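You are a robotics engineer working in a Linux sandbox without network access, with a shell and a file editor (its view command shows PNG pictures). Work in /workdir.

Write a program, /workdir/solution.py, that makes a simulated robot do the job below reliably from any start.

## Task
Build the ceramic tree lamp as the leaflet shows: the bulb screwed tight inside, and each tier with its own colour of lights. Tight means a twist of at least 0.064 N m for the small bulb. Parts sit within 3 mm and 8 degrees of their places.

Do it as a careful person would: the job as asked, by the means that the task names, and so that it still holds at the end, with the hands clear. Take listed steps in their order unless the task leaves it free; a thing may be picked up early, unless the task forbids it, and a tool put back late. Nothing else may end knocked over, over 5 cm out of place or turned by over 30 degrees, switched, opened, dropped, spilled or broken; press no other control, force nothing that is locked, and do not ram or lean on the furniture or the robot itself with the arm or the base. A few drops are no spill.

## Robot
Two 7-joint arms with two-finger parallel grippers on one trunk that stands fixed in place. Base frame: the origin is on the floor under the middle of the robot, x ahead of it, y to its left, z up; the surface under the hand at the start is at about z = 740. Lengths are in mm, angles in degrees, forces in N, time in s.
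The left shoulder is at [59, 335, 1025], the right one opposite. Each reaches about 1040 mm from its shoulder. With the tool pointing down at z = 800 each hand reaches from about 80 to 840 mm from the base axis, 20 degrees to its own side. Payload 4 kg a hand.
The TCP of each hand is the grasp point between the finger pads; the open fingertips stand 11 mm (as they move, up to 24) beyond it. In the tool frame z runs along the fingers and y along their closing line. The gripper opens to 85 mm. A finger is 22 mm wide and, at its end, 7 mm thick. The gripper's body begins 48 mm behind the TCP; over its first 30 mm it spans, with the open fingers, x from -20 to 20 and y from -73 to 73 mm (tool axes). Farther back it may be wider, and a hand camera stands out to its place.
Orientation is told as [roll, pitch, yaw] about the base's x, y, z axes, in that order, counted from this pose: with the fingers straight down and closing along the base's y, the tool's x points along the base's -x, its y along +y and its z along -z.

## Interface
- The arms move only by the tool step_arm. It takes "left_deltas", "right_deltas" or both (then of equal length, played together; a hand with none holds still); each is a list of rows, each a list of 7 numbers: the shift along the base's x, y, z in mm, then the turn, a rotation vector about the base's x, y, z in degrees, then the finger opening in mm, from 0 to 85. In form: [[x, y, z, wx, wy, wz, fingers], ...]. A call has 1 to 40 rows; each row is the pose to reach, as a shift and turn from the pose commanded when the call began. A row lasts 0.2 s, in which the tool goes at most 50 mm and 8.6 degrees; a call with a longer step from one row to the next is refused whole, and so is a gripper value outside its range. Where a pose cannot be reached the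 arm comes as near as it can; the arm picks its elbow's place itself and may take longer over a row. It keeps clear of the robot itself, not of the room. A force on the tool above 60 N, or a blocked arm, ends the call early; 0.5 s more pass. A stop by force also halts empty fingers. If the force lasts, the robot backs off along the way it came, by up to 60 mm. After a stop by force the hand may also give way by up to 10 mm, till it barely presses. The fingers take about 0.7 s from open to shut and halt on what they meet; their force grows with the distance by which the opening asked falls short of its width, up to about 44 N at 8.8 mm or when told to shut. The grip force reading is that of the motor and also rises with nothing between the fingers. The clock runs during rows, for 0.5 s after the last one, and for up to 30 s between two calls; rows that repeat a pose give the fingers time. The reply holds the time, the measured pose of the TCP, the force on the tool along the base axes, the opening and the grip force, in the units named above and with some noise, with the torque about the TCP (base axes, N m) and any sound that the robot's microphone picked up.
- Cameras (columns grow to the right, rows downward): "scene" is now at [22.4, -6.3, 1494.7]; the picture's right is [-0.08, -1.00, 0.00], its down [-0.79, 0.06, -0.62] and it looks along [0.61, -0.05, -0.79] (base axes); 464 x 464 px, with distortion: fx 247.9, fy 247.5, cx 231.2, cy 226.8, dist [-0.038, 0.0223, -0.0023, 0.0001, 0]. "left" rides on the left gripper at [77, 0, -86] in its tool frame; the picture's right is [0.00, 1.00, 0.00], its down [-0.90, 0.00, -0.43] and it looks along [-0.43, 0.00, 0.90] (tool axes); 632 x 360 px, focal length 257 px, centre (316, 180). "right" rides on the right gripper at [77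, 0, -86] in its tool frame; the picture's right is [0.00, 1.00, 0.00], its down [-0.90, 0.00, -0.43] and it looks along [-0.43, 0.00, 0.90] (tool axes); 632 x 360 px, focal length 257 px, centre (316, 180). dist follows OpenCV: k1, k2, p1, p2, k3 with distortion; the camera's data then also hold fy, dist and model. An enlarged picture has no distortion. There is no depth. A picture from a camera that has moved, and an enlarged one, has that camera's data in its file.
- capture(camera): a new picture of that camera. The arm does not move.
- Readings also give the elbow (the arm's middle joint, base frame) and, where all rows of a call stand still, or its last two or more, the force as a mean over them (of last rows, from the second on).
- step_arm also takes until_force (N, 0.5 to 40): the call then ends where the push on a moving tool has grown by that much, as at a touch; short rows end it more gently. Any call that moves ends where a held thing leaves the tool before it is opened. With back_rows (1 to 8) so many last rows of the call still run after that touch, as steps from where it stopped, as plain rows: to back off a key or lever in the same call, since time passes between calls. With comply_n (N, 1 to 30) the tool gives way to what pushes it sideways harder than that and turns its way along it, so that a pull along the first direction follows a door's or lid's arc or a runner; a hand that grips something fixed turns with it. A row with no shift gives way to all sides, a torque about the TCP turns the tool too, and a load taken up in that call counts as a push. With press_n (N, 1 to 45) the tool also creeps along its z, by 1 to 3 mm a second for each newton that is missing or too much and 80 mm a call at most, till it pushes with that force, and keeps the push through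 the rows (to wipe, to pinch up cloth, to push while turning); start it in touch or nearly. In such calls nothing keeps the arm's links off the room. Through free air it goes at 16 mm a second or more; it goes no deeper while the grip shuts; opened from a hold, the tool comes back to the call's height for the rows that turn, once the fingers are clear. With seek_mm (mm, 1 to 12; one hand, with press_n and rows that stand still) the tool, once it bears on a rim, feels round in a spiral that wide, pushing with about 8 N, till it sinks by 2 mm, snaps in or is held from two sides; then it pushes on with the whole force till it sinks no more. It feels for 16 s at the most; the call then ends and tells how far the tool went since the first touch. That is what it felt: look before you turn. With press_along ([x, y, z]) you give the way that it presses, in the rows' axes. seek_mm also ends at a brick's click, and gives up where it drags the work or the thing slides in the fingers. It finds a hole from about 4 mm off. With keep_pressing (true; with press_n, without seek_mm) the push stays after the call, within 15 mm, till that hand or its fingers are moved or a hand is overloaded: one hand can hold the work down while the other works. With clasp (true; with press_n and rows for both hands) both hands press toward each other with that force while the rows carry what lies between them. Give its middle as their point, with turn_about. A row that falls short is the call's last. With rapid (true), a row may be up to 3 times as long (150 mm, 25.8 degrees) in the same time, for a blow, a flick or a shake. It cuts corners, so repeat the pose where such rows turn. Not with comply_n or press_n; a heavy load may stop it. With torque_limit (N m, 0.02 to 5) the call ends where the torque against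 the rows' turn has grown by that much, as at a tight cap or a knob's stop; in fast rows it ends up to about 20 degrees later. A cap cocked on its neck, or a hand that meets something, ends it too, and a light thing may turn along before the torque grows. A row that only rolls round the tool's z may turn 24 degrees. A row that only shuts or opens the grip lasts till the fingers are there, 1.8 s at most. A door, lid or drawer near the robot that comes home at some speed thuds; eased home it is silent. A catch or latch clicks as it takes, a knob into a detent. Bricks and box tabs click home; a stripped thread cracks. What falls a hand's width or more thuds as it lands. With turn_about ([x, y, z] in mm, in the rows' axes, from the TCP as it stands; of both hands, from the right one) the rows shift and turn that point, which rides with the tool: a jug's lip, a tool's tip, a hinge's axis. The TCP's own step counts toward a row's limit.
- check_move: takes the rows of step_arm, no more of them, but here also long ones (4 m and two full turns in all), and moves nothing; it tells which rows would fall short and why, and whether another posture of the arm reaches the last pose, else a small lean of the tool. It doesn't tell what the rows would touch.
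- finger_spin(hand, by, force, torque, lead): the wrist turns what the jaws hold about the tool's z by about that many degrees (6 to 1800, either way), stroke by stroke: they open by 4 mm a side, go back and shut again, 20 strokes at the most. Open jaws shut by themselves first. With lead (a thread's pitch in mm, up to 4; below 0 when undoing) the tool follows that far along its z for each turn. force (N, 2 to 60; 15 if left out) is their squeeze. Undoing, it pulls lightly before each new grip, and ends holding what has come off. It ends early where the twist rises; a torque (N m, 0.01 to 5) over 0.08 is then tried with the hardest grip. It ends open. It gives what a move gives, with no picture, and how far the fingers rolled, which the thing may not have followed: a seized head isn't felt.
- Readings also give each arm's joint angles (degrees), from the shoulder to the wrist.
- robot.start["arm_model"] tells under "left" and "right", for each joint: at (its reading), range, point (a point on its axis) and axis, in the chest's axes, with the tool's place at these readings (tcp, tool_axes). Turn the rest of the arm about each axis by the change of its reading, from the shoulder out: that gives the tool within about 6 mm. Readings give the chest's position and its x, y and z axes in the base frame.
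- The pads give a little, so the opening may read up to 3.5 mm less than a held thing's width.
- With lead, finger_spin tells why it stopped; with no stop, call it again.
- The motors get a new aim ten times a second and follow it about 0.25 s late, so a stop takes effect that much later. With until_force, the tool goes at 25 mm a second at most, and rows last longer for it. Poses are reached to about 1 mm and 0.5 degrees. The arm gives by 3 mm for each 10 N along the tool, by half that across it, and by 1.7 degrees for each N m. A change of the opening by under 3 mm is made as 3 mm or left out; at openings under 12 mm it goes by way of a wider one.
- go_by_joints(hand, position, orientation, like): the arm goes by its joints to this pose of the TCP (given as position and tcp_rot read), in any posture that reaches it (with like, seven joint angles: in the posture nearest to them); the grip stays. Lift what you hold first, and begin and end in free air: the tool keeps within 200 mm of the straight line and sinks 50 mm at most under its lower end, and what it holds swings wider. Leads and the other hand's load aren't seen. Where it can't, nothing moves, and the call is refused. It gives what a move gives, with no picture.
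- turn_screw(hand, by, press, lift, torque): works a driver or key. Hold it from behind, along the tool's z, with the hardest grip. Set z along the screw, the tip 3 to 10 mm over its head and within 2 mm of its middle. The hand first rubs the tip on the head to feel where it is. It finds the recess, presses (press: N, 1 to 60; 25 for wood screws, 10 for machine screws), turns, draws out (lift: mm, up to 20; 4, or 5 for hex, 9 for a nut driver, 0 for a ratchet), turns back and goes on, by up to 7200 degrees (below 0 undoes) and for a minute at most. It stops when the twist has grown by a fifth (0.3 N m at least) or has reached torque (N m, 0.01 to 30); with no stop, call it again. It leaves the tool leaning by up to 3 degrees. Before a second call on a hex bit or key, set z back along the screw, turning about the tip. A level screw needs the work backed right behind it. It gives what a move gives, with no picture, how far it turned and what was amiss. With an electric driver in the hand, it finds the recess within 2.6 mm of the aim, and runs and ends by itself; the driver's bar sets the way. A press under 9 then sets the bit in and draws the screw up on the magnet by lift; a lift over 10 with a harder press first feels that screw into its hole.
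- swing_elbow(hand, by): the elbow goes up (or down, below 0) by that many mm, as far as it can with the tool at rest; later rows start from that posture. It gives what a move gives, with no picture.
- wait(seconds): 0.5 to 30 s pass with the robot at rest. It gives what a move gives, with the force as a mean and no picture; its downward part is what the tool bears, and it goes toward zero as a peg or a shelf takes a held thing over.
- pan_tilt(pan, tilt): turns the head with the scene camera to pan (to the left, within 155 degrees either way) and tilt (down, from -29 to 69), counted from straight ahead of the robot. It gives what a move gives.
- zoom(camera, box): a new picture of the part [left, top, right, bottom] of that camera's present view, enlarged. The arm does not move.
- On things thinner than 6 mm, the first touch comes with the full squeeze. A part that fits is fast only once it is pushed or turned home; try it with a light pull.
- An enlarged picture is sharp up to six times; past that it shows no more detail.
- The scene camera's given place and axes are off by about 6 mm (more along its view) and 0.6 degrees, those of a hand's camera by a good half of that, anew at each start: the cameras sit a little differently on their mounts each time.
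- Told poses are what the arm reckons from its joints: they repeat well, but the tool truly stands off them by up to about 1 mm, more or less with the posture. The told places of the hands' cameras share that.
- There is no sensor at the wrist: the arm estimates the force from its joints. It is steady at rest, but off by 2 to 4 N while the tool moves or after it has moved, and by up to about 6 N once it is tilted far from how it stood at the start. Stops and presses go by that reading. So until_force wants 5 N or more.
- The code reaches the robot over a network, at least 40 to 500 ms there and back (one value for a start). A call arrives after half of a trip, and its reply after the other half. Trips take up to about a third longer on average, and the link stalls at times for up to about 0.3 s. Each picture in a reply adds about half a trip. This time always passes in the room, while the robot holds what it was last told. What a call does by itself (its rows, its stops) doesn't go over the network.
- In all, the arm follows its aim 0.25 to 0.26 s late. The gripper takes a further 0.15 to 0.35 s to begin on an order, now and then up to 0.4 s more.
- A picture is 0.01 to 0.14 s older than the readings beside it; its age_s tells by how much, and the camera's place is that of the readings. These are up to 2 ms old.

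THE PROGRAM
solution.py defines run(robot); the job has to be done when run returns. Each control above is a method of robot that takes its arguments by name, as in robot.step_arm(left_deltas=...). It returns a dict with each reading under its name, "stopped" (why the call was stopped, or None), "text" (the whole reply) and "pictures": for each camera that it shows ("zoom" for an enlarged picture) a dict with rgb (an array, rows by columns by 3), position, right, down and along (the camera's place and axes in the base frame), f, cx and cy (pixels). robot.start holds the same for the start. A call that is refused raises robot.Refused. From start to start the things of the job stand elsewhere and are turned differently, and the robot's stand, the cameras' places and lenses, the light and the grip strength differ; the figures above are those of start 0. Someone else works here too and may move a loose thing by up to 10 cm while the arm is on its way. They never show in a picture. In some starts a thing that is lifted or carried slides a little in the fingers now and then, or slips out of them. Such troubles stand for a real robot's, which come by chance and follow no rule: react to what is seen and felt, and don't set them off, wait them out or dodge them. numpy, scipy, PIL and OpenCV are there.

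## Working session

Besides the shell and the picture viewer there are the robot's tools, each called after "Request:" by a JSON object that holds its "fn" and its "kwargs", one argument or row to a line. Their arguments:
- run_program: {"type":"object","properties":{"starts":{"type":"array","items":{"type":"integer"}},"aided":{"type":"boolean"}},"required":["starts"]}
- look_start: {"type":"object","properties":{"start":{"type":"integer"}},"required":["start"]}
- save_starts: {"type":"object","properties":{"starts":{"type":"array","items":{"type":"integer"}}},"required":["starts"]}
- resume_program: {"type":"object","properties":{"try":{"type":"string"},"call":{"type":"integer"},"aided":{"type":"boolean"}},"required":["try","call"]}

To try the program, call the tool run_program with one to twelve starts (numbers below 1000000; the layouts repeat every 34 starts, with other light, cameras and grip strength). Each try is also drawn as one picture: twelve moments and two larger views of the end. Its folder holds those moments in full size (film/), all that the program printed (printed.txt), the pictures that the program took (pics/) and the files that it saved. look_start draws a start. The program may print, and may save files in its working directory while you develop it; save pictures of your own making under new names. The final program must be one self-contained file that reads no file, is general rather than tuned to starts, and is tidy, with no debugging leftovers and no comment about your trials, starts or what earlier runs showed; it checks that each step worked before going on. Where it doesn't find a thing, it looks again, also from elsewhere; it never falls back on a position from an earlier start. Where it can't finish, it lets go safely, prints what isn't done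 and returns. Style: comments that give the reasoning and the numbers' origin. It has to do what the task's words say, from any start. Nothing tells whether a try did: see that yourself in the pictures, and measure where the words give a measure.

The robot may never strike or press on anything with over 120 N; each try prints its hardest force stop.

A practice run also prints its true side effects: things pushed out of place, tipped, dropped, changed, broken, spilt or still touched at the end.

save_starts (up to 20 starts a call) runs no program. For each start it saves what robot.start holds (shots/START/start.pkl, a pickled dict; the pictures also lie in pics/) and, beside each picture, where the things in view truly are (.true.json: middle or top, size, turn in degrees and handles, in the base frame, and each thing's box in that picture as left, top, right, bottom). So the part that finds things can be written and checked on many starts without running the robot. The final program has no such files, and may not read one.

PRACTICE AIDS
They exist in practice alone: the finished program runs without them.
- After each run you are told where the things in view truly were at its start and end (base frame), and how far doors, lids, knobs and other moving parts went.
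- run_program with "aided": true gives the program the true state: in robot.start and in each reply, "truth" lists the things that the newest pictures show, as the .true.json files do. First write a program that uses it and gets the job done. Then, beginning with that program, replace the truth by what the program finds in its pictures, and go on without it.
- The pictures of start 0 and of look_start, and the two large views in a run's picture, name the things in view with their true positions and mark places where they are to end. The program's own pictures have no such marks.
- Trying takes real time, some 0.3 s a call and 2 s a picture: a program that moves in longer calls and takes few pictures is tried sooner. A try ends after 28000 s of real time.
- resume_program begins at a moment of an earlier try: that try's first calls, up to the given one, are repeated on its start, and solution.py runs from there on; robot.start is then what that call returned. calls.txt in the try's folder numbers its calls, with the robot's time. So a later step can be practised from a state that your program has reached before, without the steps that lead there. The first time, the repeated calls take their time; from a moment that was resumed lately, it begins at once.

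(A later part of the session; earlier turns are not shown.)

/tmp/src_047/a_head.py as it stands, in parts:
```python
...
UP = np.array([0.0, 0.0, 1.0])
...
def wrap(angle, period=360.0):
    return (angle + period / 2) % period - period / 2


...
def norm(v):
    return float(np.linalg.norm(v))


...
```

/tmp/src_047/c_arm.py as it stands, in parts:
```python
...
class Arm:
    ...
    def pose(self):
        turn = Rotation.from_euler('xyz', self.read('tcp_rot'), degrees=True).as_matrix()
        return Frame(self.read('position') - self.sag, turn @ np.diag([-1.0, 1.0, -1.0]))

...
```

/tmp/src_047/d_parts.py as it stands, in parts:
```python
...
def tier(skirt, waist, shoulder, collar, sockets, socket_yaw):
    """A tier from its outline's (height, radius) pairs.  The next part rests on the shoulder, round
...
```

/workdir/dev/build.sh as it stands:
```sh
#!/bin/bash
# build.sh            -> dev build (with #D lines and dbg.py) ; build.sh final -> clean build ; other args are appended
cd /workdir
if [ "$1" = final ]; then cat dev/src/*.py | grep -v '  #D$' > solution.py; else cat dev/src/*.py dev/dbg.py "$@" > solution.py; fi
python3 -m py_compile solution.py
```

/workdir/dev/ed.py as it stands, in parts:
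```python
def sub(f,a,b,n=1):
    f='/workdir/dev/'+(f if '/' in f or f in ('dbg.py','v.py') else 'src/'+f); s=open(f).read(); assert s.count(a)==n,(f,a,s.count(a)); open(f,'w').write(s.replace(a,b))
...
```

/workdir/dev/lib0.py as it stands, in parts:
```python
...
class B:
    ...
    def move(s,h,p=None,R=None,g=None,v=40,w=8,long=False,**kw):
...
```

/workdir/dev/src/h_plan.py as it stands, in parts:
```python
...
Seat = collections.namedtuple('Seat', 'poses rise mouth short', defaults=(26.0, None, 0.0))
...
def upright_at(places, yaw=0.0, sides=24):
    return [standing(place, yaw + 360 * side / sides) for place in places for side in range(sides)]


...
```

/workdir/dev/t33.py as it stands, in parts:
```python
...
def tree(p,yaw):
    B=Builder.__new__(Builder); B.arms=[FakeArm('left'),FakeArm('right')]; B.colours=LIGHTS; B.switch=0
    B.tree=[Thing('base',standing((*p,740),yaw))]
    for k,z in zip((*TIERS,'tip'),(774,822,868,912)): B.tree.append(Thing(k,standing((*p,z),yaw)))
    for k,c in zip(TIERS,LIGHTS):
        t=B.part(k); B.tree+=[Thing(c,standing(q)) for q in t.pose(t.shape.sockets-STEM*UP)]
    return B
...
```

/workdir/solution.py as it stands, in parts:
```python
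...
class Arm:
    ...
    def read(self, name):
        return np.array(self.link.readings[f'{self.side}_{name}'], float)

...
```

```bash
cd /workdir; dev/build.sh final; python3 -c "import ast;ast.parse(open('solution.py').read());print('ok')"; wc solution.py
```

```text
ok
  2298  15204 121451 solution.py
```

```bash
cd /workdir; cat dev/src/j_put.py
```

```text
# ---------------------------------------------------------------- setting parts down

class Setter(Taker):
    def choose_goal(self, arm, seat):
        """The seat's pose that suits the grip best."""
        points, hand = self.obstacles(), arm.load.pose.inverse()
        costs = [placing_cost(arm, arm.load.kind, goal * hand, arm.opening, goal, seat, points, leeway=1)
                 + self.fee(arm, goal * hand) + abs(wrap((goal * hand).yaw - arm.aim.yaw)) / 300 for goal in seat.poses]
        if min(costs, default=math.inf) == math.inf:
            raise NoWay(f'the {arm.load} does not reach its place in this grip')
        return seat.poses[np.argmin(costs)]

    def aim(self, arm, seat):
        """Brings the load over the seat and measures both there.  Returns the load's goal."""
        def hover():
            return (goal * arm.load.pose.inverse()).shifted(seat.rise * UP)

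        goal = self.choose_goal(arm, seat)
        say('put', arm.load, goal.p, np.array(attitude(hover())))  #D
        self.failures.append((arm, goal * arm.load.pose.inverse()))
        self.travel(arm, hover())
        self.failures.pop()
        if seat.mouth is None:
            self.check_load(arm, carried=True)
        else:
            height, bore = seat.mouth
            mouth = standing(goal.p + height * UP)
            around = mouth(circle(2 * bore.radius + 8))
            view = self.check_load(arm, carried=True, also=[around])
            view.paint(view.hidden, arm.held.pieces, 1)
            found = find_hole(view, mouth, bore, 6)
            rec('mouth', arm, view, self, [], None if found is None else found - mouth.p)  #D
            if found is None:               # the load or a finger may hide it
                found = self.peep(arm, mouth, bore, around)
                self.travel(arm, hover())
                self.check_load(arm, carried=True)
            shift, sight = found - mouth.p, mouth.p - view.camera.p
            if angle_between(sight, -UP) > 65:          # so flat a view tells only how far the mouth is to the side
                across = heading(bearing(sight) + 90)
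                shift = shift @ across * across
            goal = goal.shifted(shift)
        arm.follow(arm.line(hover(), 4))
        return goal

    def peep(self, arm, mouth, bore, around):
        """Looks for the mouth from a little aside.  If no such view can be had, the last measurement stands."""
        poses = list(itertools.islice(peeps(arm, mouth(circle(1.3 * bore.radius, count=8)), self.obstacles()), 0, 5, 4))
        for pose in poses:
            self.travel(arm, pose)
            arm.rest()
            view = arm.look(around)
            found = find_hole(view, mouth, bore, 8)
            rec('mouth2', arm, view, self, [], None if found is None else found - mouth.p)  #D
            if found is not None:
                return found
        if poses:
            raise Trouble(f'the hole for the {arm.load} is not where it was')
        return mouth.p

    def feel_home(self, arm, goal):
        """Lowers the load till it bears.  Where it stops short, it is tried again a little to each side.
        The tip is held by its round cap and may have turned in the fingers, so it is tried turned as well."""
        near, far = circle(1.7, count=6)[[0, 3, 1, 4, 2, 5]], circle(3.4, count=10)
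        turns = (5, -5, 10, -10) if arm.load.kind == 'tip' else ()
        start = 14.0
        if arm.step(arm.line((goal * arm.load.pose.inverse()).shifted(start * UP), 5), until_force=10):
            arm.follow(arm.line(arm.aim.shifted(20 * UP), 5))
            arm.check_grip()
            raise Trouble(f'the {arm.load} met something on its way down')
        for trial in [goal, *(goal * standing((0, 0, 0), turn) for turn in turns), *map(goal.shifted, [*near, *far])]:
            spot = trial * arm.load.pose.inverse()
            if trial is not goal:
                arm.follow(arm.line(spot.shifted(start * UP), 5))
            arm.step(arm.line(spot.shifted(-10 * UP), 1.0), until_force=6)
            high = arm.pose.p[2] - spot.p[2]
            say('  feel', trial.p - goal.p, wrap(trial.yaw - goal.yaw), high, arm.read('ft_force'), arm.opening)  #D
            arm.check_grip()
            if high < -8:
                raise Trouble(f'nothing bears the {arm.load} in its place')
            if high < 4.5:                  # a miss leaves it 7 or more high
                return
            start = high + 3
            arm.follow([spot.shifted(start * UP)])
        raise Stuck(f'the {arm.load} does not go home')

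    def stir_home(self, arm, goal):
        """Sets a light into a tier.  That tips under less force than the arm can feel, so the stem
        is stirred round just inside the rim, to find the hole, and stops 1 short of its seat."""
        place = goal * arm.load.pose.inverse()
        arm.follow(arm.line(place.shifted((STEM + 4) * UP), 4))
        rim = place.shifted((STEM - 2.5) * UP)
        arm.follow(arm.line(rim, 2) + [rim.shifted(offset) for offset in circle(1.3, count=6)] + [rim])
        arm.step(arm.line(place.shifted(UP), 1.5), until_force=7)
        arm.rest(); rec('deep', arm, arm.look(arm.held.surroundings), self, [arm.held], arm.pose.p - place.p, arm.read('ft_force'))  #D
        if arm.pose.p[2] - place.p[2] > 7:
            arm.follow(arm.line(place.shifted((STEM + 15) * UP), 2))
            raise Stuck(f'the {arm.load} does not go home')

    def let_go(self, arm):
        """Opens the fingers a little.  Returns the part that was held."""
        thing = arm.held
        arm.fingers(min(85.0, arm.opening + RELEASE))
        arm.load = None
        return thing

    def seats_aside(self, thing, lying):
        """Where a part can wait, the roomiest places first: on bare table between the other things,
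        or in the tray's free holes if it is a light or the star and is to stand."""
        shape, points = thing.shape, self.obstacles(thing, self.tray)
        on_stem = thing.kind in ('star', *LIGHTS) and not lying
        if on_stem:
            spots = self.tray.pose(np.vstack([TRAY_HOLES, TRAY_STAR_HOLE]))
            least, apart = shape.radius + 8, 40
        else:
            points = np.vstack([points, self.tray.skin])
            spots = plane_grid(standing(self.tray.pose((0, 120, TABLE - TRAY_TOP))), 400, 12).reshape(-1, 3)
            inside = -(spots[:, :2] @ self.table[:, :2].T + self.table[:, 2]).max(1)
            spots = spots[inside > max(15, 0.6 * shape.radius)]
            least, apart = max(shape.radius, shape.height / 2) + 10, 60
        room = KDTree(points[points[:, 2] < TABLE + 80, :2]).query(spots[:, :2])[0]
        far = np.min([np.linalg.norm(spots - arm.shoulder, axis=1) for arm in self.arms], axis=0)
        chosen = []
        for i in np.argsort(0.15 * np.abs(far - 560) - np.minimum(room - least, 55)):
            if room[i] > least and len(chosen) < 6 and all(norm(spots[i] - spot) > apart for spot in chosen):
                chosen.append(spots[i])
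        if on_stem:                         # the fingers of a leaning hand meet the tray a little before the part does
            return [Seat(upright_at([spot - STEM * UP], self.tray.pose.yaw), mouth=(STEM, TRAY_HOLE), short=4.0)
                    for spot in chosen]
        rest = Frame()
        if lying:                           # a round part keeps the side up that is up now
            R, tilt = thing.pose.R, thing.pose.tilt
            R = about('y', 90 - tilt) @ about('z', -bearing(R[:, 2])) @ R if abs(tilt - 90) < 20 else shape.fallen
            rest = Frame(-(np.vstack(shape.pieces) @ R[2]).min() * UP - R[:, 2] * shape.height / 2, R)
        return [Seat([frame * rest for frame in upright_at([spot])]) for spot in chosen]

    def set_aside(self, arm, seat):
        goal = self.aim(arm, seat)
        self.feel_home(arm, goal.shifted(seat.short * UP))
        self.loose.append(Thing(self.let_go(arm).kind, goal))
        arm.back_off()

    def put_away(self, arm):
        """Sets the load down wherever that can be done in the present grip."""
        for lying in [True, False] if arm.load.kind == 'bulb' else [False] if arm.load.shape.fallen is None else [False, True]:
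            for seat in self.seats_aside(arm.held, lying):
                with contextlib.suppress(NoWay):
                    return self.set_aside(arm, seat)
        raise Trouble(f'there is no place to set the {arm.load} down')

    def plan_stopover(self, thing, seat, limit):
        """Where no one grip suits both the part and its seat, it is set down on the way and taken anew.
        Returns the plan for the first move and its seat, if either move costs less than the limit."""
        points, known, lying = self.obstacles(thing), {}, thing.lying
        firsts = [(plan.cost, aside) for aside in self.seats_aside(thing, lying)
                  if (plan := plan_move(self.arms, self.fee, thing, aside, points, limit))]
        for _, aside in sorted(firsts, key=lambda first: first[0] > min(cost for cost, _ in firsts) + 1):
            costs = []
            for pose in aside.poses[:24 if lying else 24 // thing.shape.sides]:
                onward = plan_move(self.arms, self.fee, Thing(thing.kind, pose), seat, points,
                                   min(limit, min(costs, default=math.inf) + 1.5), known)
                costs.append(onward.cost if onward else math.inf)
            good = [pose for pose, cost in zip(aside.poses, itertools.cycle(costs)) if cost < min(costs) + 1.5]
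            aside = aside._replace(poses=good)
            plan = plan_move(self.arms, self.fee, thing, aside, points, limit) if good else None
            if plan:
                return plan, aside
        return None

    def pull_out(self, thing):
        """Lays a fallen light that is too close to something for a proper grip in the open.  Tells whether that could be done."""
        for aside in self.seats_aside(thing, lying=True):
            if norm(aside.poses[0].p - thing.pose.p) > 50:
                plan = plan_move(self.arms, self.fee, thing, aside, self.obstacles(thing), holds=pinches)
                if plan:
                    say('pull out')  #D
                    self.take(plan)
                    self.set_aside(plan.arm, aside)
                    return True
        return False

    def make_room(self, things):
        """Sets the nearest neighbour of these parts that can be moved farther from them.  Tells whether there was one."""
        def gap(other, place):
            return cdist([place[:2]], np.vstack([thing.skin[:, :2] for thing in things])).min() - other.shape.radius

        others = [other for other in self.loose if other not in things and other.kind != 'base' and gap(other, other.middle) < 60]
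        for other in sorted(others, key=lambda other: gap(other, other.middle)):
            for aside in self.seats_aside(other, other.lying):
                if gap(other, aside.poses[0].p) > gap(other, other.middle) + 15:
                    plan = plan_move(self.arms, self.fee, other, aside, self.obstacles(other))
                    if plan:
                        say('make room', other, aside.poses[0].p, gap(other, aside.poses[0].p))  #D
                        self.take(plan)
                        self.set_aside(plan.arm, aside)
                        return True
        return False

    def bring(self, kind, seat, lying):
        """Takes one of the standing or lying parts of this kind in a grip that suits the seat.  Returns the arm."""
        for _ in range(4):
            things = [thing for thing in self.loose if thing.kind == kind and thing.lying == lying]
            best = None
            for thing in sorted(things, key=lambda thing: norm(thing.middle - seat.poses[0].p)):
                best = plan_move(self.arms, self.fee, thing, seat, self.obstacles(thing),
                                 best.cost if best else math.inf) or best
            # Turning a part upright costs about 7 at best.  A stopover has to be plainly better.
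            limit = best.cost - 2.5 if best else math.inf
            ways = (self.plan_stopover(thing, seat, limit) for thing in things if limit > 4 + 5 * lying)
            stopover = next(filter(None, ways), None)
            if stopover:
                say('stopover; direct', best and best.cost)  #D
                self.take(stopover[0])
                self.set_aside(stopover[0].arm, stopover[1])
            elif best:
                self.take(best)
                return best.arm
            elif not (things and (lying and kind in LIGHTS and any(map(self.pull_out, things)) or self.make_room(things))):
                break
        raise Trouble(f'no hand can bring the {Thing(kind, None)} to its place')

    def fetch(self, kind, seat):
        """Takes a part of this kind for the seat.  Returns the arm.  Fallen lights and a
        fallen star are first stood up in the tray, where there is room for a leaning hand."""
        things = self.at_hand(kind)
        if kind != 'bulb' and all(thing.lying for thing in things):
            holes = self.seats_aside(things[0], lying=False)
            holes = holes[0]._replace(poses=[pose for hole in holes[:3] for pose in hole.poses])
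            self.set_aside(self.bring(kind, holes, lying=True), holes)
        return self.bring(kind, seat, lying=kind == 'bulb' and things[0].lying)
```

```bash
cd /workdir; cat dev/src/k_build.py
```

```text
# ---------------------------------------------------------------- building the lamp

class Builder(Setter):
    def __init__(self, robot):
        super().__init__(robot)
        self.measured = False               # whether a hand has measured the lamp where it stands now
        self.switch = None                  # the way that the switch faces, counted from the base's x axis
        self.screwed = 0.0                  # how far the bulb has been turned
        self.tight = False

    def part(self, kind):
        return next(thing for thing in self.tree if thing.kind == kind)

    def steps_left(self):
        """The parts that are not on the lamp yet, in the leaflet's order."""
        kinds = ['base', 'bulb', *(kind for tier, colour in zip(TIERS, self.colours or LIGHTS)
                                   for kind in (tier, *[colour] * 4)), 'tip', 'star']
        for thing in self.tree:
            kinds.remove(thing.kind)
        return kinds

    def seat_for(self, kind):
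        base = self.part('base').pose
        if kind == 'bulb':                  # it stands 9 deep in the socket before its thread bites
            return Seat(upright_at([base(37 * UP)]), mouth=(9.0, SOCKET))
        if kind == 'star':                  # on the leaflet it faces the way that the switch does
            return Seat(upright_at([self.part('tip').pose((42 - STEM) * UP)], base.yaw + self.switch + 90, 2),
                        mouth=(STEM, CAP_HOLE))
        if kind in LIGHTS:
            tier = self.part(TIERS[self.colours.index(kind)])
            places = [place for place in tier.pose(tier.shape.sockets - STEM * UP)
                      if all(norm(place - thing.pose.p) > 10 for thing in self.tree)]
            return Seat(upright_at(places), mouth=(STEM - CHAMFER, HOLE))
        stack = ('base', *TIERS, 'tip')
        below = self.part(stack[stack.index(kind) - 1])
        # Each collar has 2 degrees of play, which is not to add up.  The large tier comes down over the bulb.
        yaw = below.pose.yaw + np.clip(wrap(base.yaw - below.pose.yaw, 90), -1, 1)
        return Seat(upright_at([below.pose(below.shape.shoulder * UP)], yaw, 4), 68.0 if kind == 'large' else 26.0)

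    # ---- the base and the bulb

    def move_base(self, pose):
        base, *bulb = self.tree
        base.pose = pose
        for thing in bulb:
            thing.pose = standing((*pose.p[:2], thing.pose.p[2]))

    def measure_base(self):
        """Measures the base from above, which also shows whether the bulb has missed its socket.  The base is
        built on where it stands.  It may turn along as the bulb gets tight, so its switch is looked for after that."""
        if not self.tree:
            self.tree.append(self.at_hand('base')[0])
            self.loose.remove(self.tree[0])
        base = self.part('base')
        arm = self.nearest_arm(base.pose(90 * UP))
        view = self.look_at(arm, base.pose(circle(23, 46, 4)), base.skin)
        pose = fit_base(view, base.pose, 25)
        rec('base', arm, view, self, self.tree, pose and pose.p, pose and pose.yaw)  #D
        if pose is None:
            raise Trouble('the base is not where it was')
        self.move_base(pose)
        if self.tight:
            self.switch = self.find_switch(arm, base)
            say('switch', wrap(self.tree[0].pose.yaw + self.switch))  #D
        elif len(self.tree) > 1 and find_hole(view, standing(pose(46 * UP)), SOCKET, 4) is not None:
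            self.tree.pop()
            raise Trouble('the bulb is not in its socket')
        self.measured = True

    def follow_base(self, view):
        """Till the first tier is on, the base may be moved like any loose thing."""
        built, self.tree = self.tree, []
        found = self.strangers(view, 'white', ['base'])
        self.tree = built
        if found and norm(found[0].pose.p - built[0].pose.p) > 4:
            self.move_base(found[0].pose)
            self.measured = False

    def find_switch(self, arm, base):
        """The switch is in line with one side of the boss.  The head sees the near sides, a hand the others."""
        def look(view):
            for way in list(unknown):
                side = standing(base.pose.p, base.pose.yaw + way)
                if in_sight(view.camera.p, side((62, 0, 10)), self.obstacles(base)):
                    seen = shows_switch(view, side)
                    if seen is not None:
                        unknown[:] = [way] if seen else [other for other in unknown if other != way]
                    if seen:
                        return

        unknown = [0, 90, 180, 270]
        look(self.head_look(base.surroundings))
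        for skip, way in itertools.product((0, 1), list(unknown)):
            if len(unknown) > 1 and way in unknown:
                side = standing(base.pose.p, base.pose.yaw + way)
                with contextlib.suppress(NoWay):
                    look(self.look_at(arm, side([(135, 0, 10)]), side(circle(30, 10, x=62)), skip=skip))
        if len({way % 180 for way in unknown}) != 1:
            raise Trouble('the switch on the base is not in sight')
        return unknown[0]

    def screw_tight(self):
        """Turns the bulb till the twist rises to 0.1 N m twice running: that is well over the 0.064 asked
        for, and under the 0.15 that the base's friction on the table holds.  The thread has a pitch
        of 2.7 and is about 880 degrees long.  Its end is met in short strokes, as a stop takes effect
        late; a bulb that jams much sooner is cocked, and is set anew."""
        bulb = self.part('bulb')
        place = bulb.pose((29 + fingertips(bulb.shape.width)) * UP)
        arm = self.nearest_arm(place)
        if arm.white is None:
            self.calibrate(arm)
        arm.grip = bulb.shape.width + 20
        grasp = tool_pose(place, arm.outward(place))
        self.travel(arm, grasp.shifted(STANDOFF * UP))
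        if arm.step(arm.line(grasp, 4), until_force=10):
            arm.back_off()
            raise Trouble('the fingers met something on their way to the bulb')
        arm.fingers(0.0)
        if abs(arm.opening - bulb.shape.width) > 4:
            arm.fingers(bulb.shape.width + 20)
            arm.back_off()
            self.measured = False
            raise Trouble('the fingers did not close on the bulb')
        stops = 0
        while stops < 2 and self.screwed < 1500:
            by = float(np.clip(820 - self.screwed, 12, 360)) if not stops else 12
            reply = self.link.call('finger_spin', hand=arm.side, by=by, force=15, torque=0.1, lead=2.7)
            say('  spin', arm.pose.p, arm.pose.yaw, reply['fingers rolled'], reply['stopped'])  #D
            stops = stops + 1 if 'twist' in (reply['stopped'] or '') else 0
            self.screwed += max(10, abs(reply['fingers rolled']))
        if stops < 2 or self.screwed < 650:
            self.unscrew(arm)
            raise Stuck('the bulb does not run true in its thread')
        self.tight, self.measured = True, False
        bulb.pose = bulb.pose.shifted(-7 * UP)
        arm.aim = arm.pose
        arm.fingers(bulb.shape.width + 20)
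        arm.back_off()
        arm.unwind(0)

    def unscrew(self, arm):
        """Ends with the bulb in the fingers, over its socket."""
        bulb = self.part('bulb')
        self.link.call('finger_spin', hand=arm.side, by=-min(self.screwed, 1000) - 180, force=15, lead=-2.7)
        say('  unscrew', txt(self))  #D
        self.screwed, arm.aim = 0.0, arm.pose
        arm.fingers(0.0)
        self.tree.remove(bulb)
        arm.load = Thing('bulb', arm.pose.inverse() * standing(arm.pose.p - (29 + fingertips(bulb.shape.width)) * UP))
        arm.step(arm.line(arm.aim.shifted(20 * UP), 2), until_force=5)

    # ---- the other parts

    def measure_lamp(self):
        """The lamp may have been nudged: the lights and the empty sockets of its top tier show how far.
        That tier may also have tipped under one light's stem, and thrown another light out."""
        self.measured = True
        tier = [thing for thing in self.tree if thing.kind in TIERS][-1]
        lights = [thing for thing in self.tree if thing.kind == self.colours[TIERS.index(tier.kind)]]
        places, depth = tier.pose(tier.shape.sockets - STEM * UP), (STEM - CHAMFER) * UP
        tops, pairs, thrown = places + SHAPES['red'].height * UP, [], []
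        try:
            view = self.look_at(self.nearest_arm(tier.pose(90 * UP)), tops, np.vstack([tier.surroundings, tops]))
        except NoWay:
            return
        for place in places:
            light = next((light for light in lights if norm(light.pose.p - place) < 15), None)
            fitted, overlap = fit_on_level(view, self.mask_for(view, light.kind, light), light) if light else (None, 0.0)
            if overlap > 0.7:
                pairs.append((place, fitted.pose.p))
            elif (hole := find_hole(view, standing(place + depth), HOLE, 12)) is not None:
                pairs.append((place, hole - depth))
                if light and overlap < 0.2:
                    thrown.append(light)
        rec('lamp', self.busy, view, self, self.tree, [b - a for a, b in pairs], len(thrown))  #D
        if len(pairs) >= 3:
            before, now = np.array(pairs).transpose(1, 0, 2)
            move = level_move(before, now)
            if np.abs(move(before) - now).max() < 1.2 < np.abs(move(before) - before).max():    # more than the lights' play
                say('nudged', move(tier.pose.p) - tier.pose.p, move.yaw)  #D
                for thing in self.tree:
                    thing.pose = move * thing.pose
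                for light in lights:
                    light.pose = standing(min(move(places), key=lambda place: norm(place - light.pose.p)))
        self.strike_off(thrown)

    def strike_off(self, lights):
        """Takes any lights that have come out again off the lamp's list, and then raises Trouble."""
        if lights:
            self.tree = [thing for thing in self.tree if thing not in lights]
            raise Trouble(f'a {lights[0]} has come out of the lamp')

    def add(self, kind):
        """Fetches a part, unless it is in a hand already, sets it on the lamp and checks it there."""
        seat = self.seat_for(kind)
        arm = self.holder or self.fetch(kind, seat)
        goal = self.aim(arm, seat)
        (self.stir_home if kind in LIGHTS else self.feel_home)(arm, goal)
        self.tree.append(Thing(self.let_go(arm).kind, goal))
        if kind in LIGHTS and (kind not in self.steps_left() or all(norm(goal.p - pose.p) > 2.5 for pose in seat.poses)):
            self.measured = False           # the tier is full, or the hole was off its place
        arm.back_off()
        self.check(arm, self.tree[-1])

    def check(self, arm, thing):
        """Takes a part off the lamp's list again, and raises Trouble, unless it is seen in its place."""
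        if thing.kind == 'bulb':
            self.measured = False
            self.measure_base()
        else:
            (self.check_ornament if thing.shape.holes is None else self.check_tier)(arm, thing)

    def check_ornament(self, arm, thing):
        """Makes sure that a light or the star stands in its place, if need be from
        a second side.  One that stands on the rim of its hole counts as loose again."""
        def shows(view):
            fitted, overlap = fit_on_level(view, self.mask_for(view, thing.shape.colour, thing), thing)
            _, fit = fit_by_edges(view, thing, np.eye(3), NEARBY)
            covered = find_hole(view, standing(thing.pose(STEM * UP)), HOLE, 4) is None     # an empty socket has like edges
            rims.append(overlap > 0.6 and on_the_rim(view, fitted))
            rec('placed', arm, view, self, [Thing(thing.kind, rims[-1] or _)], overlap, fit, _.p - thing.pose.p, fitted.pose.p - thing.pose.p, bool(rims[-1]), covered)  #D
            return not rims[-1] and (overlap > 0.6 and norm(fitted.pose.p - thing.pose.p) < 3.5 or fit > 0.6 and covered)

        rims = []
        arm.rest()
        if not (shows(arm.look(thing.surroundings)) or shows(self.look_at(arm, [thing.middle], thing.surroundings, skip=1))):
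            self.tree.remove(thing)
            if any(rims):
                self.loose.append(Thing(thing.kind, rims[0] or rims[1]))
            raise Trouble(f'the {thing} is not in its place')

    def check_tier(self, arm, thing):
        """Measures a tier or the tip from above.  One that sits high or aslant counts as loose again."""
        view = self.look_at(arm, thing.pose(thing.shape.holes), thing.skin)
        pose, count = fit_by_holes([view], thing, np.eye(3), np.array([5.0, 5, 5, 3, 3, 5]))
        exact = fit_exactly(view, thing, 6)
        rec('seated', arm, view, self, [Thing(thing.kind, pose)], count, pose.p - thing.pose.p, pose.tilt, exact and exact.p - thing.pose.p, exact and wrap(exact.yaw - thing.pose.yaw, 90))  #D
        if exact is None or abs(pose.p[2] - thing.pose.p[2]) > 4 or pose.tilt > 4:
            self.tree.remove(thing)
            if count:
                self.loose.append(Thing(thing.kind, pose))
            raise Trouble(f'the {thing} does not sit in its place')
        thing.pose = standing(exact.p, exact.yaw if thing.kind in TIERS else thing.pose.yaw)

    def inspect(self):
        """A last look, for a light that has come out again."""
        view = self.overview()
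        rec('end', None, view, self, [], [str(t) for t in self.tree if t.kind in LIGHTS and self.is_gone(view, t)])  #D
        self.strike_off([thing for thing in self.tree if thing.kind in LIGHTS and self.is_gone(view, thing)])

    # ---- the whole job

    def advance(self, tries):
        """Does what is due next, for which so many tries have failed."""
        if self.table is None:
            self.take_stock(aside=8 * tries * (-1) ** tries)
            say('ready', self.colours, [str(t) for t in self.loose if t.pose.tilt > 20], len(self.loose))  #D
        elif not self.measured:
            (self.measure_lamp if len(self.tree) > 2 else self.measure_base)()
        elif 'bulb' not in self.steps_left() and not self.tight:
            self.screw_tight()
        elif self.steps_left():
            self.add(self.steps_left()[0])
        if not self.steps_left():
            self.inspect()

    def follow_fall(self, arm):
        """A part that slips out over its seat may drop right into it, and a tier may come to lean on anything."""
        lost, arm.lost = arm.lost, None
        arm.rest(2)
        arm.step(arm.line(arm.aim.shifted(40 * UP), 10))
        pose = self.find_tier(arm, lost) if lost.kind in TIERS else lost.pose
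        if pose is None:
            if norm((lost.pose.p - self.tree[0].pose.p)[:2]) < 250:
                self.hazard = self.tree[0].pose(skin_of([lathe((0, 100), (lost.pose.p[2] + 75 - TABLE, 100))], 10))
            return
        goals = self.seat_for(lost.kind).poses if lost.kind == self.steps_left()[0] else []
        goal = min(goals, key=lambda goal: norm(goal.p - pose.p) + norm(goal.R - pose.R), default=None)
        if goal and norm((goal.p - pose.p)[:2]) < 6 and (lost.kind not in TIERS or pose.p[2] < goal.p[2] + 4):
            self.tree.append(Thing(lost.kind, goal))
            self.check(arm, self.tree[-1])
        elif lost.kind in TIERS:
            self.loose.append(Thing(lost.kind, standing((*pose.p[:2], TABLE), pose.yaw) if pose.p[2] < TABLE + 3 else pose))

    def recover(self, trouble, tries):
        """A part in the hand gets a second try as it is held; then it is set down.
        After that, and after any other surprise, the whole table is looked at anew."""
        arm = self.busy
        if arm and arm.lost:
            self.follow_fall(arm)
        if arm and arm.is_tangled():
            arm.unwind(max(thing.skin[:, 2].max() for thing in (self.tray, *self.tree)) + 130)
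        if arm := self.holder:
            arm.rest()
            arm.check_grip()
            if isinstance(trouble, Stuck) and arm.load.kind == 'tip':       # its square is hard to see
                arm.load.pose = arm.load.pose * standing((0, 0, 0), 45)
            if len(self.tree) <= 2 and not isinstance(trouble, NoWay):
                self.follow_base(self.overview())
            if tries % 2 and self.measured and arm.load.kind == self.steps_left()[0] and not isinstance(trouble, NoWay):
                return
            if arm.load.kind == 'bulb' and arm.load.pose.tilt > 160:        # held from above, it can't be laid down
                return
            self.put_away(arm)
        if self.table is not None and not (isinstance(trouble, NoWay) and tries % 2):
            view = self.overview()
            if self.tree and not (len(self.hazard) or any(thing.aslant for thing in self.loose)):
                if len(self.tree) > 2:
                    self.measured = False
                else:
                    self.follow_base(view)
            self.survey(view)

    def build(self):
        """Goes through the steps.  The tenth trouble in a row without getting further ends the job."""
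        self.clear_the_view()
        trouble, tries, furthest = None, 0, 0
        while self.steps_left():
            try:
                if trouble:
                    self.recover(trouble, tries)
                checkpoint(self)  #D
                self.advance(tries)
                trouble = None
            except Trouble as new:
                trouble, tries = new, tries + 1
                if tries == 10:
                    raise
                print(f'Trying again: {trouble}.')
                say('TROUBLE', self.busy and (self.busy.pose.p, self.busy.opening))  #D
            done = (self.table is not None) + len(self.tree) + self.tight
            if not trouble and done > furthest:
                furthest, tries, self.failures = done, 0, []

    def retire(self):
        """Sets down what is held and takes the hand away, as far as that can be done."""
        with contextlib.suppress(Trouble):
            if self.holder:
                self.put_away(self.holder)
        with contextlib.suppress(Trouble):
            self.park()


def run(robot):
    begin(robot)  #D
    if RESUME: Builder.__init__ = lambda s, r: None  #D
    builder = Builder(robot)
    if RESUME: builder = resumed(robot)  #D
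    try:
        builder.build()
        print('The lamp is built.')
    except Trouble as trouble:
        builder.retire()
        left = [str(Thing(kind, None)) for kind in builder.steps_left()]
        print(f'Given up: {trouble}.  Not on the lamp: {", ".join(left)}.')
        if not builder.tight:
            print('The bulb is not tight.')
    finish(builder)  #D
```

```bash
cd /workdir; ls runs | tail -5; ls runs/057_start470; head -c 1500 runs/057_start470/printed.txt; grep -E "seated|^base|nudged|feel|put " runs/057_start470/log.txt | grep -v light | cut -c1-200 | head -40; cat dev/dbg.py
```

```text
057_start475
057_start476
057_start477
057_start479
057_start480
calls.txt
cp
film
film.png
joints.txt
log.txt
pics
printed.txt
rec
recs.pkl
solution.py
  182 put large tier [769.4 42.4 740.0] [45.1 23.9 0.0]
  194   feel [0.0 0.0 0.0] 0.00 -0.18 [0.1 -2.2 -1.2] 40.00
  258 put bulb [562.6 -331.1 750.9] [329.9 31.7 0.1]
  276   feel [0.0 0.0 0.0] 0.00 0.25 [-3.0 1.8 -0.1] 58.90
  319 put bulb [668.0 -82.8 777.0] [314.8 81.9 -0.1]
  341   feel [0.0 0.0 0.0] 0.00 -0.70 [0.7 0.2 -1.1] 21.10
  543 put large tier [665.6 -81.9 774.0] [310.0 16.2 -0.0]
  558   feel [0.0 0.0 0.0] 0.00 0.08 [-0.6 -0.2 -0.4] 40.00
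  565   #22 seated 4 [0.8 0.9 0.5] 0.20 [0.8 0.9 0.0] -0.18
  766 nudged [-1.5 -0.1 0.0] 0.73
  784 put medium tier [665.0 -81.1 822.0] [40.8 0.1 -0.1]
  797   feel [0.0 0.0 0.0] 0.00 1.12 [-1.8 -0.6 0.1] 31.90
  804   #56 seated 4 [0.1 -0.6 0.3] 1.14 [0.2 -0.2 0.0] 0.12
  984   feel [0.0 0.0 0.0] 0.00 -3.80 [-1.4 1.2 0.9] 12.40
 1061 put small tier [665.2 -81.3 868.0] [40.7 -0.1 0.1]
 1076   feel [0.0 0.0 0.0] 0.00 0.05 [0.8 -1.5 0.1] 20.10
 1083   #95 seated 4 [-0.6 -0.1 0.1] 0.15 [-0.6 -0.1 0.0] -0.06
 1295   feel [0.0 0.0 0.0] 0.00 -4.20 [0.8 0.8 -0.4] 12.70
 1371 put tip [664.6 -81.5 912.0] [355.7 16.1 -0.3]
 1385   feel [0.0 0.0 0.0] 0.00 0.21 [-0.7 2.8 1.1] 18.00
 1392   #134 seated 1 [-0.1 0.1 0.0] 0.00 [-0.1 0.1 0.0] 14.49
 1418 put star [664.5 -81.4 943.0] [40.7 4.0 0.2]
 1439   feel [0.0 0.0 0.0] 0.00 -0.50 [-0.4 -1.1 -0.7] 12.10


# ---- DEV helpers
import sys,pickle,time,os
np.set_printoptions(precision=1,suppress=True,linewidth=200)
DEV=dict(calls=0,recs=[],t0=time.time())
def fmt(x):
    if isinstance(x,(float,np.floating)): return f'{x:.2f}'
    if isinstance(x,np.ndarray): return '['+' '.join(f'{v:.1f}' for v in x.ravel())+']'
    if isinstance(x,(tuple,list)): return '('+' '.join(map(fmt,x))+')'
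    return str(x)
def say(*a):
    print(f"{DEV['link'].readings['time']:5.0f}" if 'link' in DEV else '',*map(fmt,a))
def begin(robot):
    sys.stdout=open('log.txt','w',buffering=1); os.makedirs('rec',exist_ok=True); DEV['jf']=open('joints.txt','w',buffering=1)
    init=Link.__init__
    def i2(s,r): init(s,r); DEV['link']=s
    Link.__init__=i2
    call=Link.call
    def c2(s,control,**k):
        r=call(s,control,**k); DEV['calls']+=1
        if control in('step_arm','swing_elbow','go_by_joints','finger_spin'):
            side=k.get('hand') or ('left' if 'left_deltas' in k else 'right'); DEV['jf'].write(f"{DEV['calls']} {control} {side} {r[side+'_joint angles']} {r[side+'_position']}\n")
        if 'out of reach' in r['text']: say('   REACH',[l for l in r['text'].split('\n') if 'out of reach' in l])
        for l in r['text'].split('\n'):
            if 'heard' in l: say('   HEARD',l)
        if r.get('stopped') and 'until_force' not in k and control!='finger_spin': say('   STOP',control,r['stopped'])
        return r
    Link.call=c2
def pack(t): return (t.kind,t.pose.p,t.pose.R)
def rec(tag,arm,v,B,things,*info):
    n=len(DEV['recs']); say(f'  #{n}',tag,*info)
    cv2.imwrite(f'rec/{n}.jpg',v.rgb[:,:,::-1],[cv2.IMWRITE_JPEG_QUALITY,95,cv2.IMWRITE_JPEG_SAMPLING_FACTOR,cv2.IMWRITE_JPEG_SAMPLING_FACTOR_444])
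    DEV['recs'].append(dict(n=n,tag=tag,view=dict(position=v.told.p,right=v.told.R[:,0],down=v.told.R[:,1],along=v.told.R[:,2],f=v.f,cx=v.middle[0]+.5,cy=v.middle[1]+.5),
        camera=(v.camera.p,v.camera.R),white=v.white,side=arm and arm.side,hand=arm and (arm.pose.p,arm.pose.R),opening=arm and arm.opening,load=arm and arm.load and pack(arm.load),
        things=[pack(t) for t in things],tree=[pack(t) for t in B.tree],loose=[pack(t) for t in B.loose],tray=pack(B.tray),info=fmt(info)))
    pickle.dump(dict(recs=DEV['recs'],leaflet=B.leaflet,backdrop=B.backdrop,table=getattr(B,'table',None),centre=B.centre,colours=B.colours,switch=B.switch),open('recs.pkl','wb'))
def truth(B,name):
    T=B.link.readings.get('truth') or []; T=T['things'] if isinstance(T,dict) else T
    return [{k:t[k] for k in ('centre','yaw','tilt','foot_top_z') if k in t} for t in T if name in t['name']]
def txt(B,arm=None):
    other={'left':'right','right':'left'}.get((arm or B.busy or B.arms[0]).side)
    return ' | '.join(l for l in B.link.readings['text'].split('\n') if not any(k in l for k in ('joint angles','elbow:','chest','head pan','truth',other+'_','time:')))
def finish(B):
    say('END real',time.time()-DEV['t0'],'cpu',time.process_time())
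    if B.tree and B.steps_left():
        try:
            v=B.head_look(np.vstack([t.skin for t in B.tree])); rec('end',None,v,B,[])
        except Exception as e: say('no end picture',e)
def checkpoint(B):
    def flat(x):
        if isinstance(x,Frame): return ('F',x.p,x.R)
        if isinstance(x,Thing): return ('T',x.kind,flat(x.pose))
        if isinstance(x,Arm): return ('A',x.side)
        if isinstance(x,list): return ('L',[flat(y) for y in x])
        if isinstance(x,tuple): return ('U',[flat(y) for y in x])
        return ('V',x)
    st=dict(B={k:flat(v) for k,v in B.__dict__.items() if k not in('link','arms','clear_the_view')},arms=[{k:flat(v) for k,v in a.__dict__.items() if k!='link'} for a in B.arms],model=B.link.robot.start.get('arm_model'))
    os.makedirs('cp',exist_ok=True); pickle.dump(st,open(f"cp/{DEV['calls']}.pkl",'wb')); say('== step',(B.steps_left()+['end'])[0],'after call',DEV['calls'])
def resumed(robot):
    import base64
    st=pickle.loads(base64.b64decode(RESUME)); B=Builder.__new__(Builder); B.link=Link(robot); B.arms=[Arm.__new__(Arm),Arm.__new__(Arm)]
    def full(x):
        k=x[0]
        return Frame(x[1],x[2]) if k=='F' else Thing(x[1],full(x[2])) if k=='T' else B.arms[x[1]=='right'] if k=='A' else [full(y) for y in x[1]] if k=='L' else tuple(full(y) for y in x[1]) if k=='U' else x[1]
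    for a,d in zip(B.arms,st['arms']): a.link=B.link; a.__dict__.update({k:full(v) for k,v in d.items()})
    B.__dict__.update(DEFAULTS); B.__dict__.update({k:full(v) for k,v in st['B'].items()}); B.clear_the_view=lambda:None; DEV['calls']=RESUME_CALL
    return B
RESUME=None; DEFAULTS=dict(hazard=np.zeros((0,3)),measured=True); Arm.lost=None; Arm.lift_axes=np.eye(3)
```

```bash
cd /workdir; head -c 900 shots/0/pics/*scene.true.json; echo; grep -h nudged runs/05[7]_*/log.txt runs/03[2-9]_*/log.txt | cut -c1-60 | tr '\n' ';'
```

```text
{"time_s": 0.0, "things": [{"name": "lamp base", "centre": [698.0, -122.0, 763.0], "size": [126.0, 126.0, 46.0], "yaw": -134.0, "tilt": 0, "foot_top_z": [740.0, 786.0], "box": [226, 195, 257, 220]}, {"name": "large tree tier", "centre": [857.0, 6.0, 770.0], "size": [155.0, 155.0, 60.0], "yaw": 5.0, "tilt": 0, "foot_top_z": [740.0, 800.0], "box": [191, 170, 227, 197]}, {"name": "red twist light", "centre": [422.0, -84.0, 758.0], "size": [13.0, 13.0, 37.0], "yaw": 122.0, "tilt": 0, "foot_top_z": [740.0, 777.0]}, {"name": "red twist light", "centre": [637.0, -239.0, 758.0], "size": [13.0, 13.0, 37.0], "yaw": -33.0, "tilt": 0, "foot_top_z": [740.0, 777.0]}, {"name": "red twist light", "centre": [756.0, 132.0, 758.0], "size": [13.0, 13.0, 37.0], "yaw": -130.0, "tilt": 0, "foot_top_z": [740.0, 777.0]}, {"name": "red twist light", "centre": [805.0, 167.0, 758.0], "size": [13.0, 13.0, 37.0], "ya
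  708 nudged [0.3 0.2 0.0] 1.63;  766 nudged [-1.5 -0.1 0.0] 0.73;  775 nudged [-0.9 -0.6 0.0] 0.62;  759 nudged [-0.5 1.0 0.0] -0.91;  797 nudged [-0.4 -0.9 0.0] -0.56;  922 nudged [-0.1 1.2 0.0] -0.06;  506 nudged [-1.0 0.1 0.0] -0.38;  682 nudged [0.2 1.9 0.0] 0.01; 1105 nudged [2.0 4.2 0.0] -5.85;  741 nudged [-1.2 -0.2 0.0] -0.29;  920 nudged [-0.3 -1.1 0.0] -0.73;
```

```bash
cd /workdir/dev; cat > e86.py <<'EOF'
from ed import *
sub('k_build.py','''        # Each collar has 2 degrees of play, which is not to add up.  The large tier comes down over the bulb.
        yaw = below.pose.yaw + np.clip(wrap(base.yaw - below.pose.yaw, 90), -1, 1)
        return Seat(upright_at([below.pose(below.shape.shoulder * UP)], yaw, 4), 68.0 if kind == 'large' else 26.0)
''','''        # Each collar has 1 mm and 2 degrees of play.  So that it does not add up, half of it is used to keep to the base.
        place = below.pose(below.shape.shoulder * UP) + np.clip(base.p - below.pose.p, -0.5, 0.5) * (1, 1, 0)
        yaw = below.pose.yaw + np.clip(wrap(base.yaw - below.pose.yaw, 90), -1, 1)
        return Seat(upright_at([place], yaw, 4), 68.0 if kind == 'large' else 26.0)     # the large tier has to clear the bulb
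''')
sub('k_build.py','''                for thing in self.tree:
                    thing.pose = move * thing.pose
''','''                in_play = norm(move(tier.pose.p) - tier.pose.p) < 2 and abs(move.yaw) < 2
                for thing in self.tree[2:] if in_play else self.tree:                           # the collars give before the base does
                    thing.pose = move * thing.pose
''')
EOF
python3 e86.py; cd ..; dev/build.sh; cat dev/src/a_head.py | head -70
```

```text
"""Builds the ceramic tree lamp.  Lengths are in mm, angles in degrees, forces in N."""
import collections
import contextlib
import functools
import itertools
import math

import cv2
import numpy as np
from scipy.optimize import least_squares
from scipy.spatial import ConvexHull, KDTree
from scipy.spatial.distance import cdist
from scipy.spatial.transform import Rotation

TABLE = 740.0                       # height of the table top, from the task
UP = np.array([0.0, 0.0, 1.0])


class Trouble(Exception):
    """A step did not work out."""


class NoWay(Trouble):
    """No free way was found; nothing has moved."""


class Stuck(Trouble):
    """A part does not go home."""


# ---------------------------------------------------------------- geometry

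def about(axis, angle):
    """The matrix of a turn about one of the axes 'x', 'y', 'z'."""
    c, s = math.cos(math.radians(angle)), math.sin(math.radians(angle))
    return np.array({'x': [[1, 0, 0], [0, c, -s], [0, s, c]],
                     'y': [[c, 0, s], [0, 1, 0], [-s, 0, c]],
                     'z': [[c, -s, 0], [s, c, 0], [0, 0, 1]]}[axis])


def turned(vector):
    return Rotation.from_rotvec(vector, degrees=True).as_matrix()


def wrap(angle, period=360.0):
    return (angle + period / 2) % period - period / 2


def bearing(v):
    return math.degrees(math.atan2(v[1], v[0]))


def heading(angle):
    return about('z', angle)[:, 0]


def norm(v):
    return float(np.linalg.norm(v))


def unit(v):
    return v / max(norm(v), 1e-9)


def angle_between(a, b):
    return math.degrees(math.acos(min(1.0, max(-1.0, float(unit(a) @ unit(b))))))


def circle(radius, z=0.0, count=24, x=0.0, y=0.0):
    a = np.linspace(0, 2 * np.pi, count, endpoint=False)
```

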